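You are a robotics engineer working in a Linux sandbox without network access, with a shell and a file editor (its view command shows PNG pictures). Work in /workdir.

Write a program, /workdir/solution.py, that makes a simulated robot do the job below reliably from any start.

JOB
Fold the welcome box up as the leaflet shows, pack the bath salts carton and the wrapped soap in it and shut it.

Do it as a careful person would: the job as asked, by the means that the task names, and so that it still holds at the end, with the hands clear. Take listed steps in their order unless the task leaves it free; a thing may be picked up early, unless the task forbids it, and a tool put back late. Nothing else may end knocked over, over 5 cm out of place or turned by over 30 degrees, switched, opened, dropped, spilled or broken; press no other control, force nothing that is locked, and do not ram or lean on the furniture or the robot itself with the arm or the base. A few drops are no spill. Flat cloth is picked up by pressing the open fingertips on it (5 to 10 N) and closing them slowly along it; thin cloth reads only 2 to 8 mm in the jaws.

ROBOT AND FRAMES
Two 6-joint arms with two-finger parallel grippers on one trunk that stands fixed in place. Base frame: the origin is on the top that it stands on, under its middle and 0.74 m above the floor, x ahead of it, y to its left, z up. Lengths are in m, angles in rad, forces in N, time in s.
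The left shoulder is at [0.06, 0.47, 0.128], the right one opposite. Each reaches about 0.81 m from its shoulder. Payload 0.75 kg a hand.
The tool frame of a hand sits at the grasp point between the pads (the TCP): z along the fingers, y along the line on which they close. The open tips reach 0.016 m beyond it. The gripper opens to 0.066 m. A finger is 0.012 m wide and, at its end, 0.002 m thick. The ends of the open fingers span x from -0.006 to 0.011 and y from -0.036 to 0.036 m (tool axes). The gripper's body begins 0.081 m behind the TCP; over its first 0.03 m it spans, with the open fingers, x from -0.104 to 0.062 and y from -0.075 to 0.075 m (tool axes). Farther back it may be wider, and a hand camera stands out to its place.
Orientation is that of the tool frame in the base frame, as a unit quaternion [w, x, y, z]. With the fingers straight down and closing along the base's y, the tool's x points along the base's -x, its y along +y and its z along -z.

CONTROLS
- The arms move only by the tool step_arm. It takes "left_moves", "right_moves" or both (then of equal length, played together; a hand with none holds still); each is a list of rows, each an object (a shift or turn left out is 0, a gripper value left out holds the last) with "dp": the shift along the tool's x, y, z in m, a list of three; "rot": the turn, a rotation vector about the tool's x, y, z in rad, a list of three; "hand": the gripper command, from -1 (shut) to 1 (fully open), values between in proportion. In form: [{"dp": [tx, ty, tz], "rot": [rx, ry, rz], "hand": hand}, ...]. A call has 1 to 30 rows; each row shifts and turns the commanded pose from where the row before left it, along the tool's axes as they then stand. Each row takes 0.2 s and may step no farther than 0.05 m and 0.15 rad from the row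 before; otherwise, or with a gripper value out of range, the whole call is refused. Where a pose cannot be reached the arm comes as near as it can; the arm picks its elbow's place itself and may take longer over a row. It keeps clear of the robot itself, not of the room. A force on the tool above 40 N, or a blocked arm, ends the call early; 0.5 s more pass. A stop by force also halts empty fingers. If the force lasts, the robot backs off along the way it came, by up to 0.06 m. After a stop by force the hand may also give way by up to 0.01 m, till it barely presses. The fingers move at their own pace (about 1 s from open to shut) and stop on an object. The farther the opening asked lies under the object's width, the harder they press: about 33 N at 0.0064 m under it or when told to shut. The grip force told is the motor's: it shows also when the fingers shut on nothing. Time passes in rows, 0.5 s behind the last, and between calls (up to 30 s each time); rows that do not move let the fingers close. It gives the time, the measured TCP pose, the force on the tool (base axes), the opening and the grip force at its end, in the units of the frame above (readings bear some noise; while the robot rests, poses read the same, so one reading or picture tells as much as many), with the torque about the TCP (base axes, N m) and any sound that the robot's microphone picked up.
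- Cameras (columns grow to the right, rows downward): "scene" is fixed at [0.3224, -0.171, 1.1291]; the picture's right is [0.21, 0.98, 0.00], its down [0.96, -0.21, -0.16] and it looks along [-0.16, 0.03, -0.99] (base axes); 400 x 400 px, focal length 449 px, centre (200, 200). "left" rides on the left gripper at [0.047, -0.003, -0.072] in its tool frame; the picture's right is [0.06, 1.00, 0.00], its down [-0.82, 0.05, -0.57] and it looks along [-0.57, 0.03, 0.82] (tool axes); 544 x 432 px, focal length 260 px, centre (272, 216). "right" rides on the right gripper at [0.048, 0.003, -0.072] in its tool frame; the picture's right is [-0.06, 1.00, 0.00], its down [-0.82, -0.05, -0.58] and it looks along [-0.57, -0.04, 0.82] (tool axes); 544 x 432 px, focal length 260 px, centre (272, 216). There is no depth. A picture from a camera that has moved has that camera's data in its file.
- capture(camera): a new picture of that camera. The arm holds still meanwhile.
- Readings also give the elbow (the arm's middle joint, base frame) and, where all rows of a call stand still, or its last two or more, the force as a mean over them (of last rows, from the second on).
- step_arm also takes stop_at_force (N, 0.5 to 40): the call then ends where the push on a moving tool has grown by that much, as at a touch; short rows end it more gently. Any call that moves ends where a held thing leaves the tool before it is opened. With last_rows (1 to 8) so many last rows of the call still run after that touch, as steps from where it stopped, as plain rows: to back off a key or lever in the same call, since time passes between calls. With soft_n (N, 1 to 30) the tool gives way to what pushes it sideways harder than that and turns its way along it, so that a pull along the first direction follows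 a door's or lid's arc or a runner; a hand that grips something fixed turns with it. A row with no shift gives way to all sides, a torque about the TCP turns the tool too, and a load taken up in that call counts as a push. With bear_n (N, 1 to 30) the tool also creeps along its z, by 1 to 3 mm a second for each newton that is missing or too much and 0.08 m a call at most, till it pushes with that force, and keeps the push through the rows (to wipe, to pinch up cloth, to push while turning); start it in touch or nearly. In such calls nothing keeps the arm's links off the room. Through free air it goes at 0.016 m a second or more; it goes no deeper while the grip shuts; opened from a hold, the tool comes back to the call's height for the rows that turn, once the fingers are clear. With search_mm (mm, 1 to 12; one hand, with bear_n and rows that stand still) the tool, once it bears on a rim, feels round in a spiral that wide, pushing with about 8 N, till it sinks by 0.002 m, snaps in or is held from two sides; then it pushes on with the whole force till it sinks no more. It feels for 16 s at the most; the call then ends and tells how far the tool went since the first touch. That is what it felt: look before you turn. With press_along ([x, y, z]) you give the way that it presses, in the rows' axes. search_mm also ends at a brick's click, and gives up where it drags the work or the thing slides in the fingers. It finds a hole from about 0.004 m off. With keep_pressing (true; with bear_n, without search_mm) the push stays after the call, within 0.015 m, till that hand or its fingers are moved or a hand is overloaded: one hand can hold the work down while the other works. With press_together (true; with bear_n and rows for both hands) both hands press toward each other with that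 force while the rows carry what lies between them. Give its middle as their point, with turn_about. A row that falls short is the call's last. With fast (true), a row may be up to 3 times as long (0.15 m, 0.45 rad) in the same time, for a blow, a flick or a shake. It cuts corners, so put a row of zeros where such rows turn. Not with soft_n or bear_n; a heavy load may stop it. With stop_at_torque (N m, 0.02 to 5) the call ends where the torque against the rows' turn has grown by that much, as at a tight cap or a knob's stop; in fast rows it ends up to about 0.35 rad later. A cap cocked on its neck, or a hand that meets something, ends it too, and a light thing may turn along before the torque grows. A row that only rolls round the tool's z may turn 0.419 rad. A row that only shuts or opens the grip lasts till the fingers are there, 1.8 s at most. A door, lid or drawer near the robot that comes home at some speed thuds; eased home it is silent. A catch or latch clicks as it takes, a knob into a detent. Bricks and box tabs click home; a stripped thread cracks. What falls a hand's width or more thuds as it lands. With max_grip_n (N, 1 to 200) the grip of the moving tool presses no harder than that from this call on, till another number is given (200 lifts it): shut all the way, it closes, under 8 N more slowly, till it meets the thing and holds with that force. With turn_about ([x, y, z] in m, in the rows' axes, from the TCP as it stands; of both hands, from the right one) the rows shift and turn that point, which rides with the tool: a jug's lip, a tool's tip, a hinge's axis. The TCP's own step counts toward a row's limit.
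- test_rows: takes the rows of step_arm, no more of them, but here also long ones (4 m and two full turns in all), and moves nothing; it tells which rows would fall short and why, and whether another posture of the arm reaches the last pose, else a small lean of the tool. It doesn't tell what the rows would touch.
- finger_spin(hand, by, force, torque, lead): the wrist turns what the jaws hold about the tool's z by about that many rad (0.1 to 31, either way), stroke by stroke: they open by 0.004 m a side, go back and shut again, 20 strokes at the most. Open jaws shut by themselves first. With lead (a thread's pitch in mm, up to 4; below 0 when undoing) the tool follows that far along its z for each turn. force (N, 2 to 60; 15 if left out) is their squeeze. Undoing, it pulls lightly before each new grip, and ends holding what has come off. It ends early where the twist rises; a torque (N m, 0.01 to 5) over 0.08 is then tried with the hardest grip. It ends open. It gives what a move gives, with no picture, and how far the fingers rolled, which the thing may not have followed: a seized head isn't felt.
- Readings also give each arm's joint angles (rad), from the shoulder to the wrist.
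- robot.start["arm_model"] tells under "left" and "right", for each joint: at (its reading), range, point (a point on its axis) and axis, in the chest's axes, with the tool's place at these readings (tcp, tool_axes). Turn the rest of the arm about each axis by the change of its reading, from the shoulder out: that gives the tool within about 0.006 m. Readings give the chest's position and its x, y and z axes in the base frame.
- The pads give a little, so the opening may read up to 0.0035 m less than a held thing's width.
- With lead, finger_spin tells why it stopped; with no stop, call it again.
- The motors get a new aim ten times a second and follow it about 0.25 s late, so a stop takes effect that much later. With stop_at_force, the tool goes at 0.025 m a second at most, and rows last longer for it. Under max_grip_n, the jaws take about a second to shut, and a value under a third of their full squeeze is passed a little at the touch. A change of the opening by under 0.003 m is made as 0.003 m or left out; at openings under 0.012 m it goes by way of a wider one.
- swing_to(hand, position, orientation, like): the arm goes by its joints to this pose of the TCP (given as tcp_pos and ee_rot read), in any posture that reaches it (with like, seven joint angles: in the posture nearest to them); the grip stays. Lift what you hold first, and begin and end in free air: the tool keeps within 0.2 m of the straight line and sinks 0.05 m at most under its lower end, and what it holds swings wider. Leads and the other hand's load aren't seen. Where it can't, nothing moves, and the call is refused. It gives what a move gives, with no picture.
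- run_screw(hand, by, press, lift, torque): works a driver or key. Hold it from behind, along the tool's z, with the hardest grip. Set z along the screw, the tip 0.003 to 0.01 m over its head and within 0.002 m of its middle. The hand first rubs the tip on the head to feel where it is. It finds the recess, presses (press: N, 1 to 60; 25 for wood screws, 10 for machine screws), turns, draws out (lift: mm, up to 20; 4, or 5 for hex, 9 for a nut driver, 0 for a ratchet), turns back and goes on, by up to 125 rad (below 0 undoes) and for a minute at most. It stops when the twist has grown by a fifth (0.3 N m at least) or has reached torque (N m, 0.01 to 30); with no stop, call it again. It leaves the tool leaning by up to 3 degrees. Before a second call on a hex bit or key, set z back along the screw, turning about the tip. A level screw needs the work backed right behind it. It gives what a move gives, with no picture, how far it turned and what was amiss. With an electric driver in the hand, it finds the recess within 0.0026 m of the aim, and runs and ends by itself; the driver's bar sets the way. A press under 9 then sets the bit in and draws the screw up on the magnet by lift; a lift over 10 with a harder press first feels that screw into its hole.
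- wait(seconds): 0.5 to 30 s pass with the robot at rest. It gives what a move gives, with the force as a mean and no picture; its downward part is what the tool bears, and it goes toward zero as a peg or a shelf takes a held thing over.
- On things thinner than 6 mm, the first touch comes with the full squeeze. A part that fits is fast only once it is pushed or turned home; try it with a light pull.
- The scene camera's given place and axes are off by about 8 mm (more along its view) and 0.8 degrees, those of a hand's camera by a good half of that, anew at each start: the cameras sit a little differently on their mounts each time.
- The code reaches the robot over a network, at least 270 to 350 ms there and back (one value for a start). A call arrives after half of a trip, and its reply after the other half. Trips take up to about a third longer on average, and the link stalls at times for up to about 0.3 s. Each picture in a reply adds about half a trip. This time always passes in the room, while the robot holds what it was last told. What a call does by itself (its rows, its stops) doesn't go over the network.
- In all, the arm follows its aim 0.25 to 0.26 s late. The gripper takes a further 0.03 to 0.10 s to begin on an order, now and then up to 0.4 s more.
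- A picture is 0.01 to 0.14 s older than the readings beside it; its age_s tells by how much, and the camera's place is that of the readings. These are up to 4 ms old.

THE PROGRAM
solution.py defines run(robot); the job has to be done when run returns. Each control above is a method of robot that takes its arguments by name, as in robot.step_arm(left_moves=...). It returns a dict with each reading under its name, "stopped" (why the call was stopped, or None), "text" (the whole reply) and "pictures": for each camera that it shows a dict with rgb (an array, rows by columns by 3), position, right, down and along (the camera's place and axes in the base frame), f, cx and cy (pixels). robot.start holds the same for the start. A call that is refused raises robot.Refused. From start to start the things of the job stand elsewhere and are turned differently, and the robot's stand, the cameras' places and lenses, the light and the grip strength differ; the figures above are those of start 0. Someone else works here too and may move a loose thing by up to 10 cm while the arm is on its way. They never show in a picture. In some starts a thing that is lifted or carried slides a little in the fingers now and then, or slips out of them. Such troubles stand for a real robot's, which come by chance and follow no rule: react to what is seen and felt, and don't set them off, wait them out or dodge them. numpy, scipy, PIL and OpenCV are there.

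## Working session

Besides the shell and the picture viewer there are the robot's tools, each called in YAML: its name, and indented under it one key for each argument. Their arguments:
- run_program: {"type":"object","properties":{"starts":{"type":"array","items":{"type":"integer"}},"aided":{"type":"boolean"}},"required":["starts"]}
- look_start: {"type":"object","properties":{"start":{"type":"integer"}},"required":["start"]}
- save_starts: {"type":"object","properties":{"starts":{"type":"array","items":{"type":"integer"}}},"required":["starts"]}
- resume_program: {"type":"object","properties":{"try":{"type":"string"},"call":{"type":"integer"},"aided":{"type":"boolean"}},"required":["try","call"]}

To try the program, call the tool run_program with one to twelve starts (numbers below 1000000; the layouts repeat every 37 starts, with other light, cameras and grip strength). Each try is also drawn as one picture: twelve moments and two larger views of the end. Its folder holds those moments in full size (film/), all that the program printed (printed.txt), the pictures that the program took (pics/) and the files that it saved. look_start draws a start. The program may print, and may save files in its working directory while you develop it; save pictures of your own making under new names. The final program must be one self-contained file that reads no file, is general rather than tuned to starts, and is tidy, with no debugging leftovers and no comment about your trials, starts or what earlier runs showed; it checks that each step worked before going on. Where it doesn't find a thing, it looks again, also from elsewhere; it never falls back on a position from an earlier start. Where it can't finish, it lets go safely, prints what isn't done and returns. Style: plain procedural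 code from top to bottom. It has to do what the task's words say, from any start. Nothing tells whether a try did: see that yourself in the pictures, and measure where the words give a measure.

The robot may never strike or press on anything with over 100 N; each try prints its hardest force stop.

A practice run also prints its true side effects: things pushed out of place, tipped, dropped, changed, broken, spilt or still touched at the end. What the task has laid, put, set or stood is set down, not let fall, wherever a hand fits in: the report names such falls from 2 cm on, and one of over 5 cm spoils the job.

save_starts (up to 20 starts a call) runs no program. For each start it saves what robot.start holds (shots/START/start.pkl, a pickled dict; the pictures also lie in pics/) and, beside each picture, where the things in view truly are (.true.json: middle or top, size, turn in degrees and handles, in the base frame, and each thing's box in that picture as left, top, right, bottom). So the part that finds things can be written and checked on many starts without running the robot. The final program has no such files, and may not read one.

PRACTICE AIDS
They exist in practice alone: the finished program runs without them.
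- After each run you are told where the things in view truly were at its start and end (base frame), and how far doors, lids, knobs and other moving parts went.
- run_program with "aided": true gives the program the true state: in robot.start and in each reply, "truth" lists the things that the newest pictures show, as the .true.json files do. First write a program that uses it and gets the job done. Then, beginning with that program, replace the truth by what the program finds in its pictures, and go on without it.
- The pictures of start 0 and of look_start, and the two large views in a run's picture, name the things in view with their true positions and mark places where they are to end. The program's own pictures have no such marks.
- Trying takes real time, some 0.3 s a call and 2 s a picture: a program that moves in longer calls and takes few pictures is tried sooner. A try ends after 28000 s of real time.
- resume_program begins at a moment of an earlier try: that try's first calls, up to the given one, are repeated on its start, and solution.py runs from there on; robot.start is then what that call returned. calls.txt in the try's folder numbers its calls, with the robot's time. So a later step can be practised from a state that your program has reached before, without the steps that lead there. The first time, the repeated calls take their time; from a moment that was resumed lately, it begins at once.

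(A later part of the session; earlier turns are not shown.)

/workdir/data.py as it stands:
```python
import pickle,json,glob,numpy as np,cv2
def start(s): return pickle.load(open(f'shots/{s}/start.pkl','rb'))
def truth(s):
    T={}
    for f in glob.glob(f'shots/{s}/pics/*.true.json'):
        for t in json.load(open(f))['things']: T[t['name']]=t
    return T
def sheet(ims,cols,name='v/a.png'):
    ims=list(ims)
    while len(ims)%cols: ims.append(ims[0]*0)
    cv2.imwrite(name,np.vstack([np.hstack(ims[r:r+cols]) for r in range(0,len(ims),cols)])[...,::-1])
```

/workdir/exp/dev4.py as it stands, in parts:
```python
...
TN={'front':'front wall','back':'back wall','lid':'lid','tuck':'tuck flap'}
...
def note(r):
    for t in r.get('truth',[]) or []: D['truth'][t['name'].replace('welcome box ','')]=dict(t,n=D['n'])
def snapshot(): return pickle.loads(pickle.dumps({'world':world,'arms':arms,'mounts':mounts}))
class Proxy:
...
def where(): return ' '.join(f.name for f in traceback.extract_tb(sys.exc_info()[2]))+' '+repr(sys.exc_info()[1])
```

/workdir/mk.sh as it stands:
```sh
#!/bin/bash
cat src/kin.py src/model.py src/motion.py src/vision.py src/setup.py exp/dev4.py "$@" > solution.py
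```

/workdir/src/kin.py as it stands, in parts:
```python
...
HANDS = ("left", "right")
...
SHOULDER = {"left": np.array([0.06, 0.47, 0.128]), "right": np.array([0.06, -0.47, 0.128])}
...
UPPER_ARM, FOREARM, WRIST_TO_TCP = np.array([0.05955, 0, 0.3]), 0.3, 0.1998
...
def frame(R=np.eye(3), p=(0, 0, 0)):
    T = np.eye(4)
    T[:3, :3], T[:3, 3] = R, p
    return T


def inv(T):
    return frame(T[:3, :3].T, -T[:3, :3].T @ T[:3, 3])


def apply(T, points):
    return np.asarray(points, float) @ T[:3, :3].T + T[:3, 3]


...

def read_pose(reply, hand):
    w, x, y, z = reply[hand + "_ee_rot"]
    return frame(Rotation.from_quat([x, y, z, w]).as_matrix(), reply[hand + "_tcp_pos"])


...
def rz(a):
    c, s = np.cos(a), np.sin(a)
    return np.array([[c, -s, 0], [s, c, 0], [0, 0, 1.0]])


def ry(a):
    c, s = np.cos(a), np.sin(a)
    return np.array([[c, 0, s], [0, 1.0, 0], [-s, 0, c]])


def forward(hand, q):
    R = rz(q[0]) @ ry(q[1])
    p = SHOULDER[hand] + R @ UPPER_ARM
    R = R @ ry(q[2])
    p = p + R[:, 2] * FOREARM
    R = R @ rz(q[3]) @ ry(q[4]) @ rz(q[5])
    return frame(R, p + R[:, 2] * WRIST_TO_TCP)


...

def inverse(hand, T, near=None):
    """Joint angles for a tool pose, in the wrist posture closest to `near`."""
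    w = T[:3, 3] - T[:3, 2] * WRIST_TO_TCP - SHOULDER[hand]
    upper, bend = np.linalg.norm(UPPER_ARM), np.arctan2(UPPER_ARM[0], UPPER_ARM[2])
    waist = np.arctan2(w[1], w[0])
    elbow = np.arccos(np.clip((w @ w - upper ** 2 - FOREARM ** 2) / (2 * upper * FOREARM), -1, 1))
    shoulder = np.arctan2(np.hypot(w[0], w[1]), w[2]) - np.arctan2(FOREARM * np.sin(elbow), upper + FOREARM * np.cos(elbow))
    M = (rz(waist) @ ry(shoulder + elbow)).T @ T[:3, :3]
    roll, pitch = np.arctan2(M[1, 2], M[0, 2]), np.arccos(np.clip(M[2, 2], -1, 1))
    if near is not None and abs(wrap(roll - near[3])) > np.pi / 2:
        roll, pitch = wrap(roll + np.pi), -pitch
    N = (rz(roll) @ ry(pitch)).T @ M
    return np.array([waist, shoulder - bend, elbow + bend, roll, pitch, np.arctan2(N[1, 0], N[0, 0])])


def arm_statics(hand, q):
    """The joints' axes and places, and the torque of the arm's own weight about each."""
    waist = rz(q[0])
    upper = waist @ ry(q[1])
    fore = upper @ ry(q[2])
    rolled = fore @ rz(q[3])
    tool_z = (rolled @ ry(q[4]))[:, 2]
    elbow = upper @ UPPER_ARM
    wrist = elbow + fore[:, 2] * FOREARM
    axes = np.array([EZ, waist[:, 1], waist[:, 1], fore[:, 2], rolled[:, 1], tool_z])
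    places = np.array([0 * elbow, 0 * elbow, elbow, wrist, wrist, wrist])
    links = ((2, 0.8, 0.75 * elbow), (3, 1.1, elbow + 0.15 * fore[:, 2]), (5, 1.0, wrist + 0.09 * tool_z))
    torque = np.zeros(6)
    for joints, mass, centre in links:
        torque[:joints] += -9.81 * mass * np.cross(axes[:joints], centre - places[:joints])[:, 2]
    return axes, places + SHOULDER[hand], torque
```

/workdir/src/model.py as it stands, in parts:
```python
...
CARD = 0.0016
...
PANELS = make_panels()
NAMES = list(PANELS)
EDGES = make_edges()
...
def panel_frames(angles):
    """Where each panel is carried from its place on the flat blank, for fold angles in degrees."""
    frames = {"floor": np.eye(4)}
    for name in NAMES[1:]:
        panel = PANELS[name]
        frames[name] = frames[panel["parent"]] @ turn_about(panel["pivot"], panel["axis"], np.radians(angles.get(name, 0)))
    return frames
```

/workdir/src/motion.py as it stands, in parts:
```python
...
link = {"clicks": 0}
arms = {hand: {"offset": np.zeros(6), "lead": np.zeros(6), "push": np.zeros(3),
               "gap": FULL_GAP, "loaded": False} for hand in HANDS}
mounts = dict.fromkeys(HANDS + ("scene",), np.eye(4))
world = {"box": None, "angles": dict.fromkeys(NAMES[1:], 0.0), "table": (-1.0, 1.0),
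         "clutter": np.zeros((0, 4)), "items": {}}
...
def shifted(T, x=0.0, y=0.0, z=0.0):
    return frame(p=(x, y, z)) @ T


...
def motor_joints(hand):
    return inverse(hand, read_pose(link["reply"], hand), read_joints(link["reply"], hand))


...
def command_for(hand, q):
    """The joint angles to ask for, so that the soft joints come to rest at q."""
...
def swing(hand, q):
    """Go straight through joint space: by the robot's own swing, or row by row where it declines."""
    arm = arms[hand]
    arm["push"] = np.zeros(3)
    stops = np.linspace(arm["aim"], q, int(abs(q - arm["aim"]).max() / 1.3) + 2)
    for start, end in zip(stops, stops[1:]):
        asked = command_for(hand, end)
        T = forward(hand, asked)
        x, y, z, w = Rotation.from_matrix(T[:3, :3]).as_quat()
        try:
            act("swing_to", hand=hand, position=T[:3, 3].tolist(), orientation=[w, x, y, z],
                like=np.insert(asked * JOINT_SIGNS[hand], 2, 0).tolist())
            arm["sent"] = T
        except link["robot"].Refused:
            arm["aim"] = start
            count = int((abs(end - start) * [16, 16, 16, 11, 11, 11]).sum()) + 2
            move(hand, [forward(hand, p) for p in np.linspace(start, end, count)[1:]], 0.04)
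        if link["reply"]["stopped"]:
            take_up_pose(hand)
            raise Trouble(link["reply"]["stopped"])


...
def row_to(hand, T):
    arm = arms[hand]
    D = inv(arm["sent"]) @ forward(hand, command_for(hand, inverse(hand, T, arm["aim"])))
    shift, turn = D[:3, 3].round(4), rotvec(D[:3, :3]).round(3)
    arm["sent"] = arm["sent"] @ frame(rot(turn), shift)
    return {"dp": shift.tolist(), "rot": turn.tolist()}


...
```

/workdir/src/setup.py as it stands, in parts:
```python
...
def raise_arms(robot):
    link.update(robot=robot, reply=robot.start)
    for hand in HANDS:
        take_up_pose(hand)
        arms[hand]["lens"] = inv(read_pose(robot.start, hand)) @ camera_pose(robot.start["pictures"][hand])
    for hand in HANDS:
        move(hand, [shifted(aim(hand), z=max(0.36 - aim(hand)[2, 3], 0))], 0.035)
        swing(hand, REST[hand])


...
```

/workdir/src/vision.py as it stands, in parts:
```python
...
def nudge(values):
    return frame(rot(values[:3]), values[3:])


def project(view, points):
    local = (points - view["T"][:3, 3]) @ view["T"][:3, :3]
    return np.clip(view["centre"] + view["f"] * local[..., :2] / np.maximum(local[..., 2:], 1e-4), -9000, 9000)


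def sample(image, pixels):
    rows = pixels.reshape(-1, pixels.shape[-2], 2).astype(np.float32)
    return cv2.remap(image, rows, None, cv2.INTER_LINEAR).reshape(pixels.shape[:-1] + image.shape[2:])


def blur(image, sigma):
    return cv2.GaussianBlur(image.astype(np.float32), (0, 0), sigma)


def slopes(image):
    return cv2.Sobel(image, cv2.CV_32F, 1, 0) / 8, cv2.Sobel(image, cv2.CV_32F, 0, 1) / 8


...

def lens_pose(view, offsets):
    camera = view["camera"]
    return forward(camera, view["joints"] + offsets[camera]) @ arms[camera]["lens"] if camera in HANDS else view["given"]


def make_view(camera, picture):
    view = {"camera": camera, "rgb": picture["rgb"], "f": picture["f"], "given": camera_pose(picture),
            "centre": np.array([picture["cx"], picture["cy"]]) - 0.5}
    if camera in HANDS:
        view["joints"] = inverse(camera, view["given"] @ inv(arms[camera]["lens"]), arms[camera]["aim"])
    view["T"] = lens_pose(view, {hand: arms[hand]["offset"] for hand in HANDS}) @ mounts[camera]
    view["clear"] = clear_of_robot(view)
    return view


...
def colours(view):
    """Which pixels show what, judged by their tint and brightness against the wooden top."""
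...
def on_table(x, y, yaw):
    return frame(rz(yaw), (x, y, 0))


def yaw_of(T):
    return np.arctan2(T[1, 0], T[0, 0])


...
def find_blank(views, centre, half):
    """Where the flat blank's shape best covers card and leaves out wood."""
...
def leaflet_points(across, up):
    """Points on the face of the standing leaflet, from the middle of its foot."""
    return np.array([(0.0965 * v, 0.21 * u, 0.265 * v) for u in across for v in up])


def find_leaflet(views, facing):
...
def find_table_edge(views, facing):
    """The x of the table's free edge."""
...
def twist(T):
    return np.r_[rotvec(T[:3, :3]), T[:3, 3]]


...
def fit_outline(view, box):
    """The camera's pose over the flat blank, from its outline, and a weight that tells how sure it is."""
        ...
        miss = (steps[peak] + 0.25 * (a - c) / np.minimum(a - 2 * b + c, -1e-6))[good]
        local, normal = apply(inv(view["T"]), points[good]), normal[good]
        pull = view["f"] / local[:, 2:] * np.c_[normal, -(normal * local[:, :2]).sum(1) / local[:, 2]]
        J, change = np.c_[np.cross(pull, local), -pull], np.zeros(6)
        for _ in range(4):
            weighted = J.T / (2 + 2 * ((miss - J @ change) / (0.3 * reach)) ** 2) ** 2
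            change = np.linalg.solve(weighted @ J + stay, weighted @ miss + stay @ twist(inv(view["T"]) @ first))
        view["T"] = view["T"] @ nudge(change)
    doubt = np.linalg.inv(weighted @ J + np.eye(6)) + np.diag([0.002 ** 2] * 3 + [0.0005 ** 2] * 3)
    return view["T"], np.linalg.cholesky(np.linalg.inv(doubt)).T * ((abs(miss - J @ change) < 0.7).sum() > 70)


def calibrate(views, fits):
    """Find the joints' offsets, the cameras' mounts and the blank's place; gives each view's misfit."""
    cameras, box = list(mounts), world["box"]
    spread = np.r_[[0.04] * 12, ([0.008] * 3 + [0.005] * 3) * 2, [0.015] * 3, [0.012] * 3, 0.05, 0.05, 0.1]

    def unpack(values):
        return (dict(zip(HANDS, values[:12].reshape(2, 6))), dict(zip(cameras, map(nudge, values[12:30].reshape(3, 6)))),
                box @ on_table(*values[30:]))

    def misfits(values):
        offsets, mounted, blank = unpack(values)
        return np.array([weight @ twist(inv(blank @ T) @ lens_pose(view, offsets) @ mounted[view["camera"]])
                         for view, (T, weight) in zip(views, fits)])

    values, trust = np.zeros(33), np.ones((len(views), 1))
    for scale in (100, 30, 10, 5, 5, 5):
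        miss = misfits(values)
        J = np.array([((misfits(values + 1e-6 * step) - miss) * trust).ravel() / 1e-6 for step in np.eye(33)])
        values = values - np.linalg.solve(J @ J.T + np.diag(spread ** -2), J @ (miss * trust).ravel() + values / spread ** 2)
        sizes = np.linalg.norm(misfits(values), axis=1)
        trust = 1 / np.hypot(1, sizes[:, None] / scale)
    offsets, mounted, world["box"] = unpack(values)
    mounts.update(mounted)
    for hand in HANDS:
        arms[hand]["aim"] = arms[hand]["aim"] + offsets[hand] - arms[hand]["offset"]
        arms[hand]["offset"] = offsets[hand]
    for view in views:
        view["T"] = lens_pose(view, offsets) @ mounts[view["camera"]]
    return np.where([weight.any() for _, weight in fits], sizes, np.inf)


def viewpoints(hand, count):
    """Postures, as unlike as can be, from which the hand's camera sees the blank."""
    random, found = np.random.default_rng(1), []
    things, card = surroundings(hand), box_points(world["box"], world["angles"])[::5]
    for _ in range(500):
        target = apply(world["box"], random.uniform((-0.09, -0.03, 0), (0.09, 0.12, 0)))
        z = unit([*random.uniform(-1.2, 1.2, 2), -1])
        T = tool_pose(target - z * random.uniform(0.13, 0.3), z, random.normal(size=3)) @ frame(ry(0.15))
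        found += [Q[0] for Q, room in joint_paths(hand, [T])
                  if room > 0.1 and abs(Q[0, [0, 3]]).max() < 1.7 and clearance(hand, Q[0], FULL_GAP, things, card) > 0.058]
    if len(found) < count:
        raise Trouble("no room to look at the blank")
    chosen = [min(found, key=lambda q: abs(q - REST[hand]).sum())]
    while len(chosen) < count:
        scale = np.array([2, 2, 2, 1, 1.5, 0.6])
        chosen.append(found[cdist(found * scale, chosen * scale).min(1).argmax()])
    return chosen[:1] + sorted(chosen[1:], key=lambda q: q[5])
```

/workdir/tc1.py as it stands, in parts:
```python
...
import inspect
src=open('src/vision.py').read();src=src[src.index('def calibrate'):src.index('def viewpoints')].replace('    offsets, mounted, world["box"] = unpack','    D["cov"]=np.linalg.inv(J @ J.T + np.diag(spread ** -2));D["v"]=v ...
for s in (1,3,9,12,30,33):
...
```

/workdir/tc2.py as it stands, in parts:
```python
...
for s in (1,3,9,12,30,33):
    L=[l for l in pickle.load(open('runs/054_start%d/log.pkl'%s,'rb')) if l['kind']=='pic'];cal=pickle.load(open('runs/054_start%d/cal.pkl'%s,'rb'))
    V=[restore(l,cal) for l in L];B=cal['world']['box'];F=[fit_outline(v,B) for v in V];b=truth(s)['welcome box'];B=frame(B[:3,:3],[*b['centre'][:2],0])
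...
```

View /workdir/v/a.png

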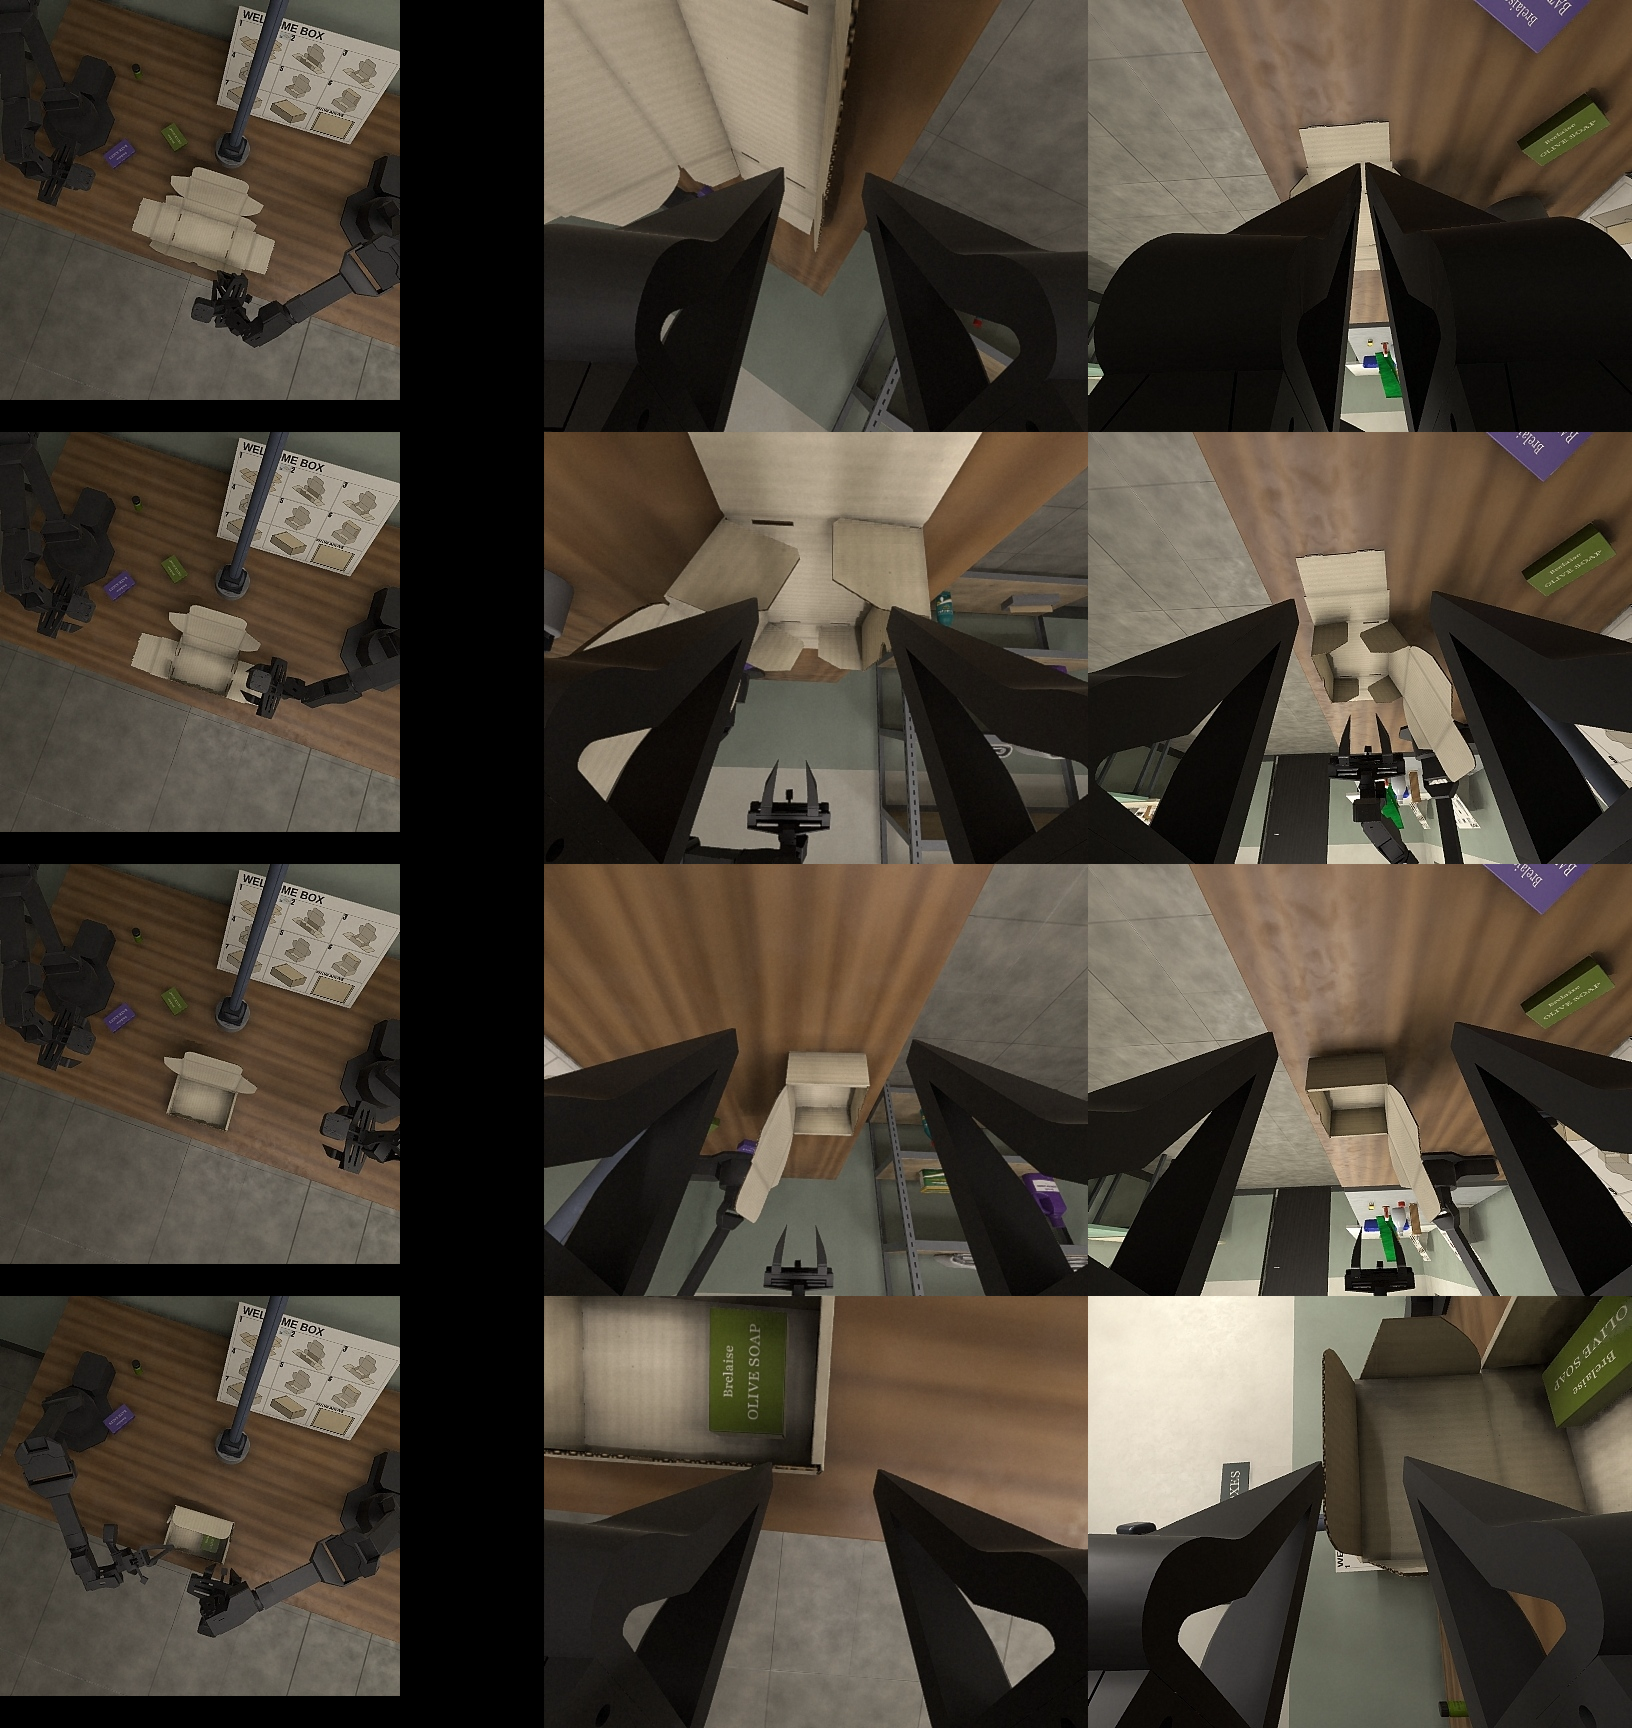

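```bash
cd /workdir && mkdir -p old && cp -r src old/src_ctx4 && python3 - <<'E'
import re
def sub(path,a,b,n=1):
    s=open(path).read();assert a in s,(path,a);open(path,'w').write(s.replace(a,b) if n==0 else s.replace(a,b,n))
k='src/kin.py'
sub(k,'''def read_pose(reply, hand):
    w, x, y, z = reply[hand + "_ee_rot"]
    return frame(Rotation.from_quat([x, y, z, w]).as_matrix(), reply[hand + "_tcp_pos"])''','''def read_pose(reply, hand):
    """The tool's pose from the shoulder, as the motors tell it."""
    w, x, y, z = reply[hand + "_ee_rot"]
    return frame(Rotation.from_quat([x, y, z, w]).as_matrix(), reply[hand + "_tcp_pos"] - SHOULDER[hand])''')
sub(k,'''def forward(hand, q):
    R = rz(q[0]) @ ry(q[1])
    p = SHOULDER[hand] + R @ UPPER_ARM''','''def chain(q):
    """The tool's pose from the shoulder."""
    R = rz(q[0]) @ ry(q[1])
    p = R @ UPPER_ARM''')
sub(k,'''def inverse(hand, T, near=None):
    """Joint angles for a tool pose, in the wrist posture closest to `near`."""
    w = T[:3, 3] - T[:3, 2] * WRIST_TO_TCP - SHOULDER[hand]''','''def unchain(T, near=None):
    """Joint angles for a tool pose from the shoulder, in the wrist posture closest to `near`."""
    w = T[:3, 3] - T[:3, 2] * WRIST_TO_TCP''')
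sub(k,'''def arm_statics(hand, q):''','''bases = {hand: frame(p=SHOULDER[hand]) for hand in HANDS}


def forward(hand, q):
    return bases[hand] @ chain(q)


def inverse(hand, T, near=None):
    return unchain(inv(bases[hand]) @ T, near)


def arm_statics(hand, q):''')
sub(k,'places + SHOULDER[hand], torque','apply(bases[hand], places), torque')
m='src/motion.py'
sub(m,'return inverse(hand, read_pose(link["reply"], hand), read_joints','return unchain(read_pose(link["reply"], hand), read_joints')
sub(m,'T = forward(hand, asked)','T = chain(asked)')
sub(m,'position=T[:3, 3].tolist()','position=(SHOULDER[hand] + T[:3, 3]).tolist()')
sub(m,'forward(hand, command_for(hand, inverse(hand, T, arm["aim"])))','chain(command_for(hand, inverse(hand, T, arm["aim"])))')
v='src/vision.py'
sub(v,'''def lens_pose(view, offsets):
    camera = view["camera"]
    return forward(camera, view["joints"] + offsets[camera]) @ arms[camera]["lens"] if camera in HANDS else view["given"]
''','''def lens_pose(view):
    camera = view["camera"]
    if camera in HANDS:
        return forward(camera, view["joints"] + arms[camera]["offset"]) @ arms[camera]["lens"] @ mounts[camera]
    return view["given"] @ mounts[camera]
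''')
sub(v,'''        view["joints"] = inverse(camera, view["given"] @ inv(arms[camera]["lens"]), arms[camera]["aim"])
    view["T"] = lens_pose(view, {hand: arms[hand]["offset"] for hand in HANDS}) @ mounts[camera]''','''        view["joints"] = unchain(shifted(view["given"], *-SHOULDER[camera]) @ inv(arms[camera]["lens"]), arms[camera]["aim"])
    view["T"] = lens_pose(view)''')
s=open(v).read();a=s.index('def calibrate(');b=s.index('def viewpoints(')
s=s[:a]+'''def calibrate(views, fits):
    """Find the joints' offsets, the arms' and cameras' mounts and the blank's place; gives each view's misfit."""
    box = world["box"]
    motors = {hand: arms[hand]["aim"] - arms[hand]["offset"] for hand in HANDS}
    spread = np.ravel([[0.04] * 6] * 2 + [[0.005, 0.005, 0.001, 0.004, 0.004, 0.001]] * 2 + [[0.008] * 3 + [0.005] * 3] * 2
                      + [[0.015] * 3 + [0.012] * 3, [0.05] * 6])

    def misfits(values):
        values = values.reshape(-1, 6)
        for hand, offset, base in zip(HANDS, values, values[2:]):
            arms[hand].update(offset=offset, aim=motors[hand] + offset)
            bases[hand] = frame(p=SHOULDER[hand]) @ nudge(base)
        mounts.update(zip(list(mounts), map(nudge, values[4:])))
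        world["box"] = box @ on_table(*values[7, :3])
        for view in views:
            view["T"] = lens_pose(view)
        return np.array([weight @ twist(inv(world["box"] @ T) @ view["T"]) for view, (T, weight) in zip(views, fits)])

    values, trust = 0 * spread, np.ones((len(views), 1))
    for scale in (300, 100, 30, 10, 5, 5, 5):
        miss = misfits(values)
        J = np.array([((misfits(values + 1e-6 * step) - miss) * trust).ravel() / 1e-6 for step in np.eye(len(values))])
        values = values - np.linalg.solve(J @ J.T + np.diag(spread ** -2), J @ (miss * trust).ravel() + values / spread ** 2)
        sizes = np.linalg.norm(misfits(values), axis=1)
        trust = 1 / np.hypot(1, sizes[:, None] / scale)
    return np.where([weight.any() for _, weight in fits], sizes, np.inf)


'''+s[b:]
s=s.replace('np.diag([0.002 ** 2] * 3 + [0.0005 ** 2] * 3)','np.diag([0.001 ** 2] * 3 + [0.00025 ** 2] * 3)')
open(v,'w').write(s)
E
cat > lib.py <<'E'
from data import *
import time,sys
for f in ['src/kin.py','src/model.py','src/motion.py','src/vision.py','src/track.py','src/setup.py','src/steps.py','exp/dev4.py']:
    try: exec(compile(open(f).read(),f,'exec'))
    except FileNotFoundError: pass
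log=print
def pics(run): return [l for l in pickle.load(open(glob.glob('runs/'+run)[0]+'/log.pkl','rb')) if l['kind']=='pic']
def restore(l,cal=None):
    cal=cal or l
    for h in HANDS:
        arms[h].update(l['arms'][h]);arms[h]['offset']=cal['arms'][h]['offset'];arms[h]['lens']=cal['arms'][h]['lens']
        bases[h]=cal['bases'][h] if 'bases' in cal else frame(p=SHOULDER[h])
    mounts.update(cal['mounts']);link['reply']=l['r'];world.update(pickle.loads(pickle.dumps(l['world'])))
    v=make_view(l['cam'],dict(l['pic'],rgb=cv2.imdecode(l['pic']['rgb'],1)));v['truth']={t['name'].replace('welcome box ',''):t for t in l['truth'] or []};return v
E
sed -i "s/'mounts':mounts}/'mounts':mounts,'bases':bases}/" exp/dev4.py
sed -i 's/inv(read_pose(robot.start, hand)) @ camera_pose(robot.start\["pictures"\]\[hand\])/inv(shifted(read_pose(robot.start, hand), *SHOULDER[hand])) @ camera_pose(robot.start["pictures"][hand])/' src/setup.py
cat > tc3.py <<'E'
exec(open('lib.py').read())
for s in (1,3,9,12,30,33):
    L=pics('054_start%d'%s);views=[restore(l) for l in L];t=time.time()
    near = (*world["box"][:2, 3], yaw_of(world["box"]))
    calibrate(views, [fit_outline(view, find_blank([view], near, (0.08, 0.08, 0.2))[0]) for view in views])
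    m = calibrate(views, [fit_outline(view, world["box"]) for view in views]);b=truth(s)['welcome box']
    print(s,m.round(1),((world['box'][:2,3]-b['centre'][:2])*1000).round(1),round(np.degrees(yaw_of(world['box']))-b['yaw'],1),*[((bases[h][:3,3]-SHOULDER[h])*1000).round(1) for h in HANDS],round(time.time()-t))
    pickle.dump(snapshot(),open('runs/054_start%d/cal.pkl'%s,'wb'))
E
python3 tc3.py
```

```text
1 [1.3 1.2 0.1 1.3 1.  0.8 0.5 0.5 0.9 0.7 0.7 1.  1.1 1.1 1.3 0.7 0.9 1.1 1.1] [-2.4  2.1] -0.0 [-0.3  2.3 -0.9] [ 0.  -2.3 -0.1] 2
3 [0.9 0.4 0.4 0.6 0.7 0.6 0.8 0.7 0.9 0.3 0.3 0.6 0.7 0.8 1.  0.8 0.6 0.9 1. ] [-0.3  0.6] 0.2 [ 0.2 -0.2  0. ] [ 0.4  1.  -0.1] 2
9 [0.8 0.9 0.1 0.7 0.8 0.9 1.1 0.6 1.1 0.6 0.5 0.5 0.7 0.8 0.8 0.5 0.7 0.5 0.7] [2.  0.6] -0.2 [-0.1  0.  -0.6] [0.6 0.1 0.2] 3
12 [0.7 0.7 0.1 0.9 0.4 0.7 1.3 0.8 1.  1.  0.3 0.5 0.4 0.5 0.3 0.4 0.4 1.1 0.6] [0.7 1.3] -0.2 [-0.9 -2.7 -0.2] [ 0.6  2.4 -0.5] 2
30 [0.4 0.2 0.4 0.5 0.5 0.8 0.8 0.6 0.8 0.4 0.5 0.5 1.1 0.3 0.3 0.8 0.8 1.  1. ] [-2.4  0.6] -0.1 [-0.3  0.1 -0.4] [ 0.5 -0.6  0.4] 2
33 [0.5 0.3 0.3 0.7 0.7 0.5 1.  0.8 0.7 0.4 0.3 0.7 0.9 0.6 0.7 0.6 0.7 0.5 1.3] [ 5.5 -0.4] 0.4 [ 0.   1.3 -0.4] [-0.4 -1.6 -0.4] 3
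```

```bash
cd /workdir && cat > t4.py <<'E'
exec(open('lib.py').read())
ims=[]
for s in (1,30,9):
    L=pics('054_start%d'%s);cal=pickle.load(open('runs/054_start%d/cal.pkl'%s,'rb'))
    V=[restore(l,cal) for l in L];world.update(cal['world'])
    lf=find_leaflet(V[:3],world['facing']);e=find_table_edge(V,world['facing']);T=truth(s)
    print(s,e,lf[:2,3],np.degrees(yaw_of(lf)),[(k,t['centre'],t['yaw']) for k,t in T.items() if 'leaflet' in k])
    for v in V[:3]:
        im=v['rgb'].copy()
        for p in project(v,apply(lf,leaflet_points((-1,0,1),(0,0.5,1)))): cv2.circle(im,p.astype(int).tolist(),3,(255,0,0),-1)
        for p in project(v,np.array([(e,y,0) for y in np.arange(-0.4,0.4,0.05)])): cv2.circle(im,p.astype(int).tolist(),2,(0,255,0),-1)
        c=np.zeros((432,544,3),np.uint8);c[:im.shape[0],:im.shape[1]]=im;ims.append(c)
sheet(ims,3)
E
python3 t4.py
```

```text
1 -0.07999999999999999 [ 0.43  -0.199] 5.027704652272974 [('leaflet', [0.524, -0.191, 0.133], -85.0)]
30 -0.131 [ 0.337 -0.214] 5.027704652272974 [('leaflet', [0.428, -0.211, 0.133], -85.0)]
9 0.43099999999999994 [-0.08   0.109] -179.1620492246212 []
```

View /workdir/v/a.png

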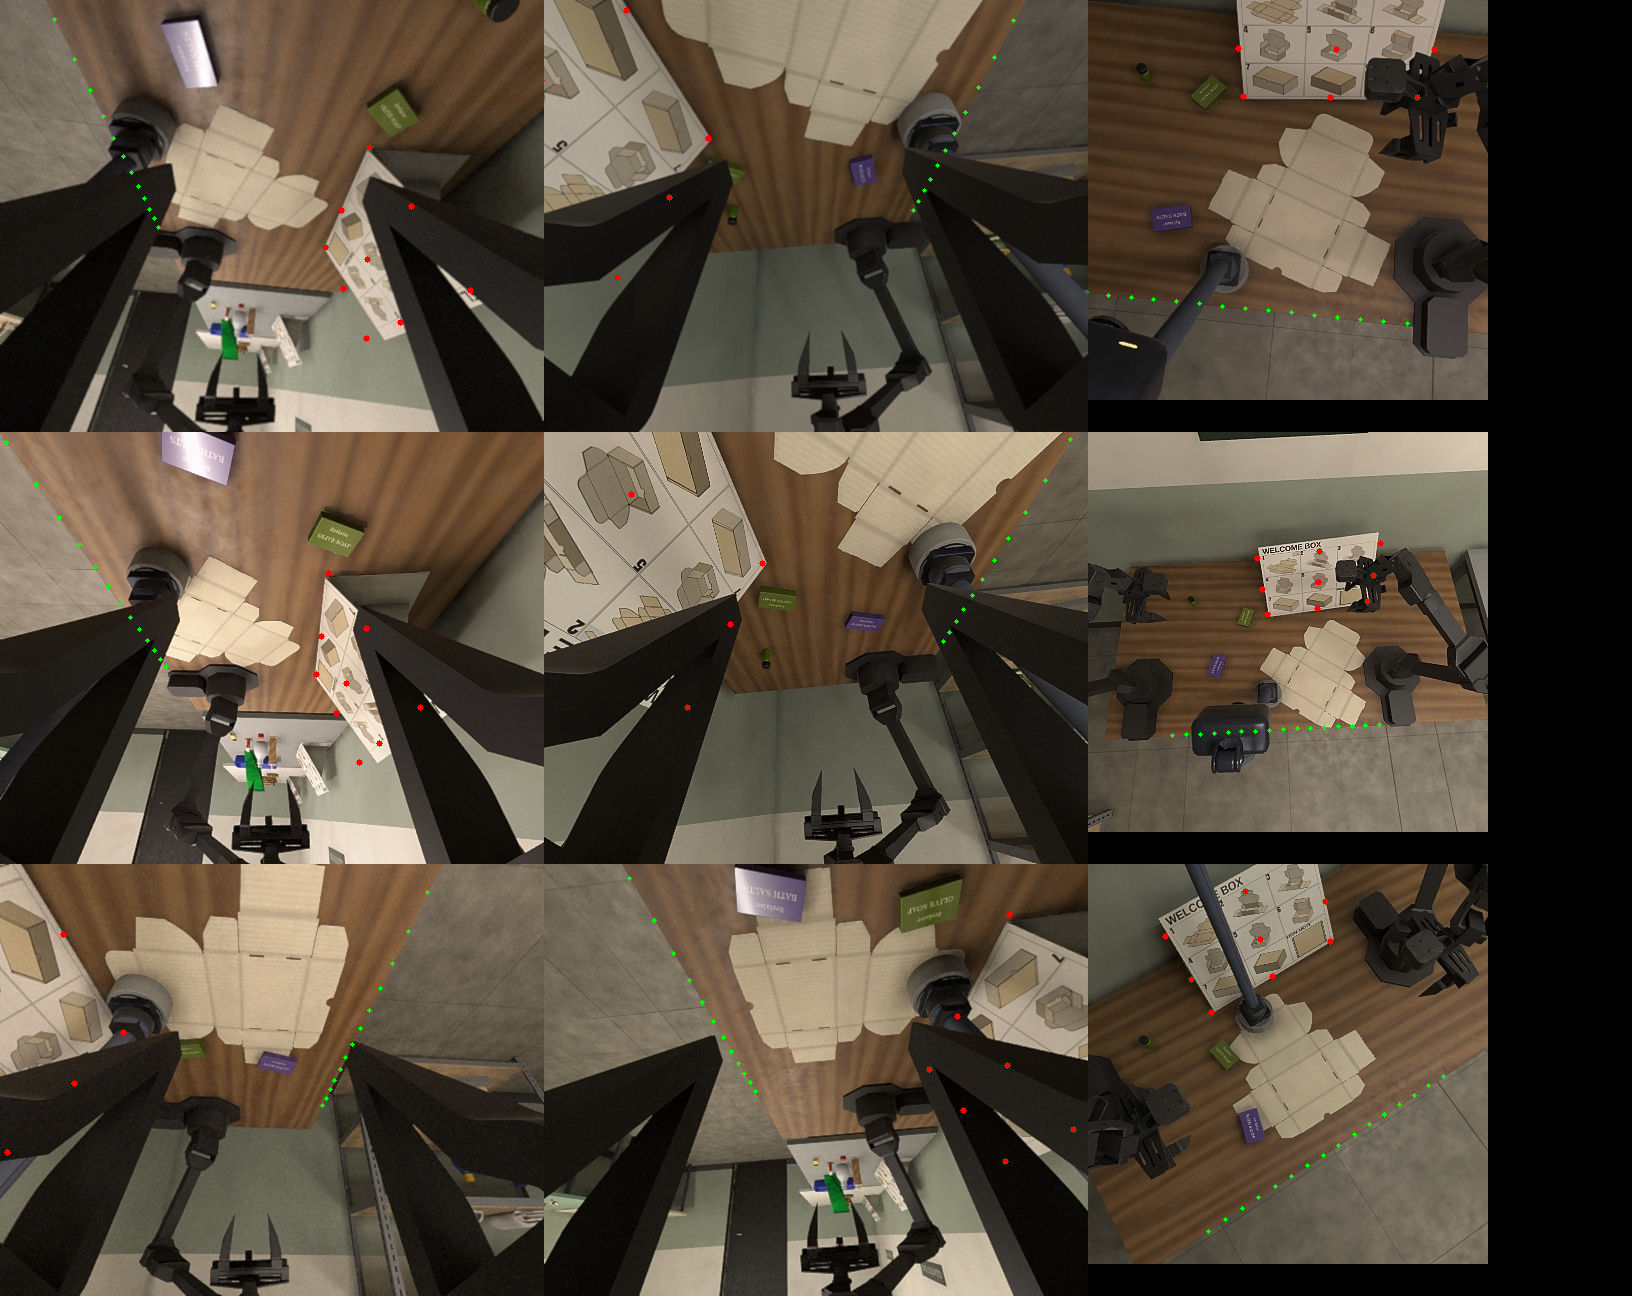

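```bash
cd /workdir
sed -i 's/(0.0965 \* v, 0.21 \* u, 0.265 \* v)/(0.1 * v, 0.21 * u, 0.28 * v)/' src/vision.py
cat > src/track.py <<'E'


# ---------------------------------------------------------------- following the box as it is folded

def make_sheet():
    """Which panel lies at each millimetre of the flat blank."""
    sheet = np.full((600, 600), -1, np.int16)
    for k, panel in enumerate(PANELS.values()):
        cv2.fillPoly(sheet, [np.round(panel["outline"] * 1000 + 300).astype(np.int32)], k)
    return sheet


SHEET = make_sheet()
MARKS = {key: values[::2] for key, values in EDGES.items()}


def in_sight(eye, points, frames):
    """Which points no panel hides."""
    ends = (points - frames[:, None, :3, 3]) @ frames[:, :3, :3]
    rays = (eye - frames[:, None, :3, 3]) @ frames[:, :3, :3] - ends
    part = (CARD / 2 - ends[..., 2]) / (rays[..., 2] + 1e-12)
    x, y = ((1000 * (ends[..., k] + part * rays[..., k]) + 300.5).clip(0, 599).astype(int) for k in (0, 1))
    return ~((SHEET[y, x] == np.arange(len(frames))[:, None]) & (part > 0.001) & (part < 1)).any(0)


def edge_map(view, width):
    """For each pixel: the direction and strength of the edge there, whether it shows wood, and whether it counts."""
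    if ("edges", width) not in view:
        gx, gy = slopes(np.log(blur(view["rgb"], 0.8) + 20))
        power = (gx * gx + gy * gy).mean(2)
        field = np.dstack([(gx * gx - gy * gy).mean(2), 2 * (gx * gy).mean(2)]) / (blur(power, 2) + 0.02 ** 2)[..., None]
        sigma = np.hypot(0.7, width * view["f"] / np.linalg.norm(view["T"][:3, 3] - world["box"][:3, 3]))
        field = blur(field * view["clear"][..., None], sigma) * np.hypot(1, sigma) / 2
        field /= np.maximum(np.linalg.norm(field, axis=2, keepdims=True), 1)
        wood = cv2.erode(colours(view)["wood"].astype(np.float32), np.ones((3, 3)))
        view["edges", width] = np.dstack([field, blur(wood, sigma), view["clear"]]).astype(np.float32)
    return view["edges", width]


def evidence(views, box, angles, width):
    """For each mark on the box's edges: how much the views show of it, and how much they should."""
    frames = box @ np.array(list(panel_frames(angles).values()))
    own = frames[MARKS["panel"], :3]
    points = np.einsum("nij,nj->ni", own[..., :3], MARKS["place"]) + own[..., 3]
    along = np.einsum("nij,nj->ni", own[..., :3], MARKS["along"])
    within = points + 0.006 * np.cross(own[..., 2], along)
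    shown, due = 0, 0
    for view in views:
        pixels, ahead, inner = project(view, np.array([points, points + 0.001 * along, within]))
        (a, b, _, clear), (_, _, wood, _) = sample(edge_map(view, width), np.array([pixels, inner])).transpose(0, 2, 1)
        u, v = (ahead - pixels).T
        length = np.hypot(u, v) + 1e-9
        weight = np.minimum(length, 0.8) * clear * in_sight(view["T"][:3, 3], points, frames) * (1 - 0.6 * MARKS["creased"])
        shown = shown + weight * (a * (v * v - u * u) - 2 * b * u * v) / length ** 2 - 0.4 * wood
        due = due + weight
    return shown, due


def fit_box(views, doubts, reach=0.012):
    """Fit the box's place and its folds to the views; `doubts` tells by how many degrees each fold may be off."""
    box, guess = world["box"], np.array([0, 0, 0] + [world["angles"][name] for name in doubts])
    spread = np.array([reach, reach, 7 * reach] + list(doubts.values()))
    moves = list(np.diag(spread))
    moves += [np.array([turn * y, -turn * x, turn] + [0] * len(doubts))
              for turn in [7 * reach] for x, y in ((0.12, 0), (-0.12, 0))]
    for parent, child, ratio in (("back", "lid", -1.3), ("lid", "tuck", -2)):
        if parent in doubts and child in doubts:
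            moves.append(doubts[parent] * np.array([0, 0, 0] + [{parent: 1, child: ratio}.get(name, 0) for name in doubts]))

    def state(values):
        return box @ on_table(*values[:3]), dict(world["angles"], **dict(zip(doubts, values[3:])))

    def score(values, width):
        shown, due = evidence(views, *state(values), width)
        return (shown - 0.15 * due).sum() - np.log1p((2 * (values - guess) / spread) ** 2).sum()

    values = guess
    for width, part, count in ((0.003, 1, 9), (0.0015, 0.8, 13), (0.0007, 0.2, 7), (0.0007, 0.06, 5)):
        for step in moves:
            values = max((values + t * step for t in np.linspace(-part, part, count)), key=lambda v: score(v, width))
    world["box"], world["angles"] = state(values)
    shown, due = evidence(views, *state(values), 0.0007)
    return shown.sum() / (due.sum() + 10)
E
cat > tt1.py <<'E'
exec(open('lib.py').read())
cal=pickle.load(open('runs/054_start12/cal.pkl','rb'));b=truth(12)['welcome box']
OFF=cal['world']['box']@inv(on_table(*b['centre'][:2],np.radians(b['yaw'])))
def cases():
    for r in range(32,54):
        L=pics('%03d_*'%r);TA={};G=[]
        for i,l in enumerate(L):
            if G and l['n']!=G[-1]['n']+1:
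                if len(G)>1: yield r,G
                G=[]
            G.append(l)
        if len(G)>1: yield r,G
def draw(v,box,ang,col=(0,255,0),im=None):
    im=v['rgb'].copy() if im is None else im;fr=box@np.array(list(panel_frames(ang).values()));own=fr[EDGES['panel'],:3];P=np.einsum('nij,nj->ni',own[...,:3],EDGES['place'])+own[...,3]
    px=project(v,P);ok=in_sight(v['T'][:3,3],P,fr)&(sample(v['clear'],px)>0.5)
    for p in px[ok]: cv2.circle(im,p.round().astype(int).tolist(),0,col,-1)
    c=np.zeros((432,544,3),np.uint8);c[:im.shape[0],:im.shape[1]]=im;return c
if __name__=='__main__':
    rng=np.random.default_rng(0);TA=dict.fromkeys(NAMES[1:],0.)
    for r,G in cases():
        V=[restore(l,cal) for l in G];T={}
        for v in V: T.update(v['truth'])
        b=T.get('welcome box')
        if b is None or b['tilt']>3 or b['centre'][2]<-0.1: continue
        TA.update({k:T[n]['now'] for k,n in TN.items() if n in T});B=OFF@on_table(*b['centre'][:2],np.radians(b['yaw']))
        names=['back','lid','tuck','wing+','wing-'] if TA['outer+']>80 else ['front','back','lid','tuck']+[e+s for s in '+-' if TA['outer'+s]<60 for e in('front ear','back ear')]
        world['box']=B@on_table(*rng.normal(size=3)*[0.004,0.004,0.025]);world['angles']=dict(TA,**{k:TA[k]+rng.normal()*(4 if k=='lid' else 7) for k in names});t=time.time()
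        f=fit_box(V,dict.fromkeys(names,20));E=inv(B)@world['box'];sh,du=evidence(V,B,TA,0.0007)
        print(r,G[0]['tag'][:7],''.join(l['cam'][0] for l in G),'fit %.2f/%.2f'%(f,sh.sum()/(du.sum()+10)),(E[:2,3]*1000).round(1),'%.1f'%np.degrees(yaw_of(E)),' '.join('%s%+.0f'%(k[0]+k[-1]*(k[-1] in'+-'),world['angles'][k]-TA[k]) for k in names if abs(world['angles'][k]-TA[k])>2.5),'%.1fs'%(time.time()-t))
E
python3 tt1.py
```

```text
32 start slr fit 0.54/0.51 [-0.3  0.9] 0.2 t+6 1.4s
32 down lr fit 0.14/-0.04 [-0.7  1.6] -0.1 f-4 b+3 b++7 b-+10 0.9s
32 station lr fit 0.56/0.43 [-0.1  1.4] -0.1 f+17 b-3 l-4 t-3 b+-7 0.9s
32 max lr fit 0.47/0.31 [-2.   0.9] -0.3 t+10 f+-5 b++11 f-+9 b-+5 0.8s
32 set lr fit 0.57/0.44 [-0.8  1.2] -0.1 l+5 t+3 b++4 b--10 0.9s
32 max lr fit -0.15/-0.31 [-1.5  4. ] 0.9 f+13 b-8 t-8 f++13 b+-3 0.9s
32 set lr fit 0.43/0.33 [-0.6  1.3] -0.2 l+4 t+7 f+-7 b++3 f--9 b--9 0.9s
32 max lr fit 0.49/0.37 [-0.9  1.9] 0.6 b-4 t-8 f+-9 b++4 f-+4 0.9s
32 set lr fit 0.52/0.33 [0.7 1.1] 0.5 l-3 b--5 1.1s
32 half lr fit 0.59/0.50 [-0.8  1. ] -0.1 b-8 l+3 t-9 f+-5 b++4 b-+3 0.9s
32 max lr fit -0.02/-0.08 [0.2 0.4] -0.1 f+29 b+6 l-3 t+10 f++5 b++6 f-+8 b-+6 0.9s
32 set lr fit 0.22/0.24 [3.  0.6] -0.2 f-3 l-5 f+-4 b+-7 f--9 b--8 0.9s
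32 max lr fit -0.09/-0.20 [0.2 1.2] -0.8 b+6 l+4 t-18 b-+5 0.9s
32 set lr fit 0.09/-0.10 [-0.1  1.7] -0.5 l-3 t+8 0.9s
32 ears lr fit 0.60/0.56 [-0.5  0.5] -0.3 b-8 l-10 t+4 b+-4 b-+13 0.9s
33 start slr fit 0.54/0.46 [-0.6  0.7] -0.4 b+3 l-4 1.3s
34 start slr fit 0.55/0.46 [-0.8  1.2] -0.2 b+3 l-5 t+3 1.4s
35 start slr fit 0.58/0.51 [-0.5  0.7] -0.2 f+7 b++15 1.3s
35 abort lrs fit 0.58/0.51 [-0.3  0.6] -0.2 f+7 b+3 l-4 t+3 1.3s
36 start slr fit 0.57/0.52 [-0.5  0.6] -0.2 f+7 b+3 l-6 t+4 b-+16 1.2s
36 back up sl fit 0.55/0.12 [-0.2  0.6] -0.0 f+6 b+14 0.8s
37 start slr fit 0.56/0.17 [-0.5  0.9] 0.0 f+6 b+14 1.3s
37 k9 rl fit -0.03/-0.12 [-0.9  0.8] -0.4 l+8 b++3 0.8s
37 k12 rl fit 0.13/-0.04 [-1.   0.2] 0.4 b+15 l-4 b++6 0.8s
37 k15 rl fit 0.04/-0.04 [-0.6  0.6] 0.2 b+11 l+3 t-4 b+-10 0.9s
37 side do lr fit 0.34/0.25 [1.  1.3] -0.1 f-18 b-+4 0.8s
38 start slr fit 0.40/0.40 [0.8 4.2] 0.7 f-3 b+5 l-5 f+-3 b++4 1.1s
38 max lr fit 0.47/0.26 [-1.9  1. ] -0.3 f+-4 b++6 f-+8 b-+4 0.9s
38 max lr fit 0.50/0.37 [0.3 0.2] -0.3 f++5 f--3 0.9s
38 max lr fit 0.41/0.17 [-1.4  1.5] -0.4 f-12 b-3 l-3 t+5 b+-10 b-+3 0.9s
38 max lr fit 0.07/-0.08 [0.4 1.5] -0.3 f-3 b++5 b-+3 0.9s
38 max lr fit 0.35/0.27 [-0.  -0.4] -0.3 f+4 b-4 l-4 f--3 b--6 1.0s
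38 ears lr fit 0.33/0.25 [-0.4  1.5] -0.2 t-5 1.1s
38 side do lr fit 0.35/0.27 [-0.3  1.2] 0.4  1.0s
39 start slr fit 0.50/0.46 [-0.8 -0. ] -0.1 t-5 b++11 f-+9 b-+3 1.3s
39 max lr fit 0.36/0.32 [-2.1 -2.1] -1.3 b-7 l-3 t-3 f++9 b+-3 f--8 b-+4 0.9s
39 max lr fit -0.14/-0.26 [-0.4  1.5] 0.2 b+7 t+11 f+-7 b++3 b-+8 0.9s
39 ears lr fit 0.25/0.22 [-0.7  1.4] -0.2 t+5 0.9s
39 abort lrs fit 0.31/0.12 [ 5.4 -0.4] -0.4 f-18 b-3 l+3 t-11 b++12 f-+7 b--5 1.3s
40 start slr fit 0.06/0.02 [-0.4  2.4] -0.4 f-+14 b-+4 1.5s
40 side do lr fit 0.34/0.40 [-0.8 -1.3] -1.5 f-+4 b-+4 0.9s
40 tray lr fit 0.32/0.29 [0.9 0.8] 0.3 f--3 1.0s
41 start slr fit 0.07/0.03 [-0.6  1.6] -0.2 f-+8 b--5 1.3s
41 side do lr fit 0.48/0.39 [-0.2  0.3] 0.1 b+6 b++7 f--3 b--9 0.9s
41 tray lr fit 0.32/0.27 [-0.4  1. ] 0.5 f+-3 f--3 b-+5 0.9s
42 start slr fit 0.06/0.02 [-0.7  1.2] -0.3  1.3s
42 abort lrs fit 0.23/0.15 [0.6 2. ] -0.5 b+4 l-6 f+-3 b++4 1.3s
43 start slr fit 0.10/0.05 [-0.6  1.2] -0.3  1.2s
43 side do lr fit 0.39/0.38 [-0.9 -0.2] -0.0 t+5 b+-6 b-+11 0.9s
43 tray lr fit 0.36/0.35 [0.6 0.3] 0.2 f--4 1.0s
44 start slr fit 0.08/0.04 [-0.2  1.7] -0.4 f-+7 1.3s
44 side do lr fit 0.57/0.46 [-0.6  0.3] -0.3 b+8 l-11 t-13 1.0s
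44 tray lr fit 0.33/0.14 [-0.3  0.4] -0.4 b+6 l-20 t-3 f+-4 b-+4 1.0s
45 start slr fit 0.56/0.41 [ 0.5 -0.7] 0.3 l-25 f++9 b++4 1.4s
46 start slr fit 0.54/0.33 [ 0.6 -0.9] 0.0 l-23 t-4 f++5 b++4 1.2s
46 free lr fit 0.57/0.49 [ 0.8 -0.1] -0.3 l-22 t-8 0.9s
47 start slr fit 0.04/0.02 [0.  0.9] -0.3  1.2s
47 side do lr fit 0.25/0.13 [-0.7  0.4] -0.5 b+3 l+6 w+-5 w--17 0.8s
47 tray slr fit 0.08/-0.07 [-0.   7.1] -0.6 b+8 l-5 w-+3 1.2s
48 start slr fit 0.13/-0.09 [-0.8  0.9] -0.5 b+4 l-3 t+5 1.1s
49 start slr fit 0.09/-0.09 [-0.   5.3] -0.6 b+7 l-4 1.3s
49 abort lrs fit 0.44/0.41 [-0.2  2.3] -0.7 b+4 l-5 t+4 1.4s
50 start slr fit 0.06/0.12 [0.4 8.8] -0.7 b+6 l-5 w-+4 1.1s
50 creased slr fit 0.14/0.14 [-0.6 -0.7] 0.2 t+23 1.2s
51 start slr fit 0.13/0.12 [-0.3 -0.3] -0.0 b+3 l-5 1.1s
51 abort lrs fit -1.27/-1.28 [0.2 4.5] -0.7 t-9 w--4 1.1s
52 start slr fit -1.11/-1.26 [-0.6  8.5] -1.3 b+6 t-15 1.2s
52 abort lrs fit 0.06/-0.20 [-5.5 -5.5] 2.4 l-5 t-6 w+-5 1.4s
53 start slr fit 0.11/0.13 [-0.2  2.3] 0.6 l+4 t-4 w+-4 1.1s
53 creased lr fit -0.27/-0.28 [-0.3  1.3] -0.1 l-3 w++3 0.8s
53 end lrs fit 0.44/0.42 [-1.6  3.4] -0.6 t-4 w++14 w-+3 1.2s
```

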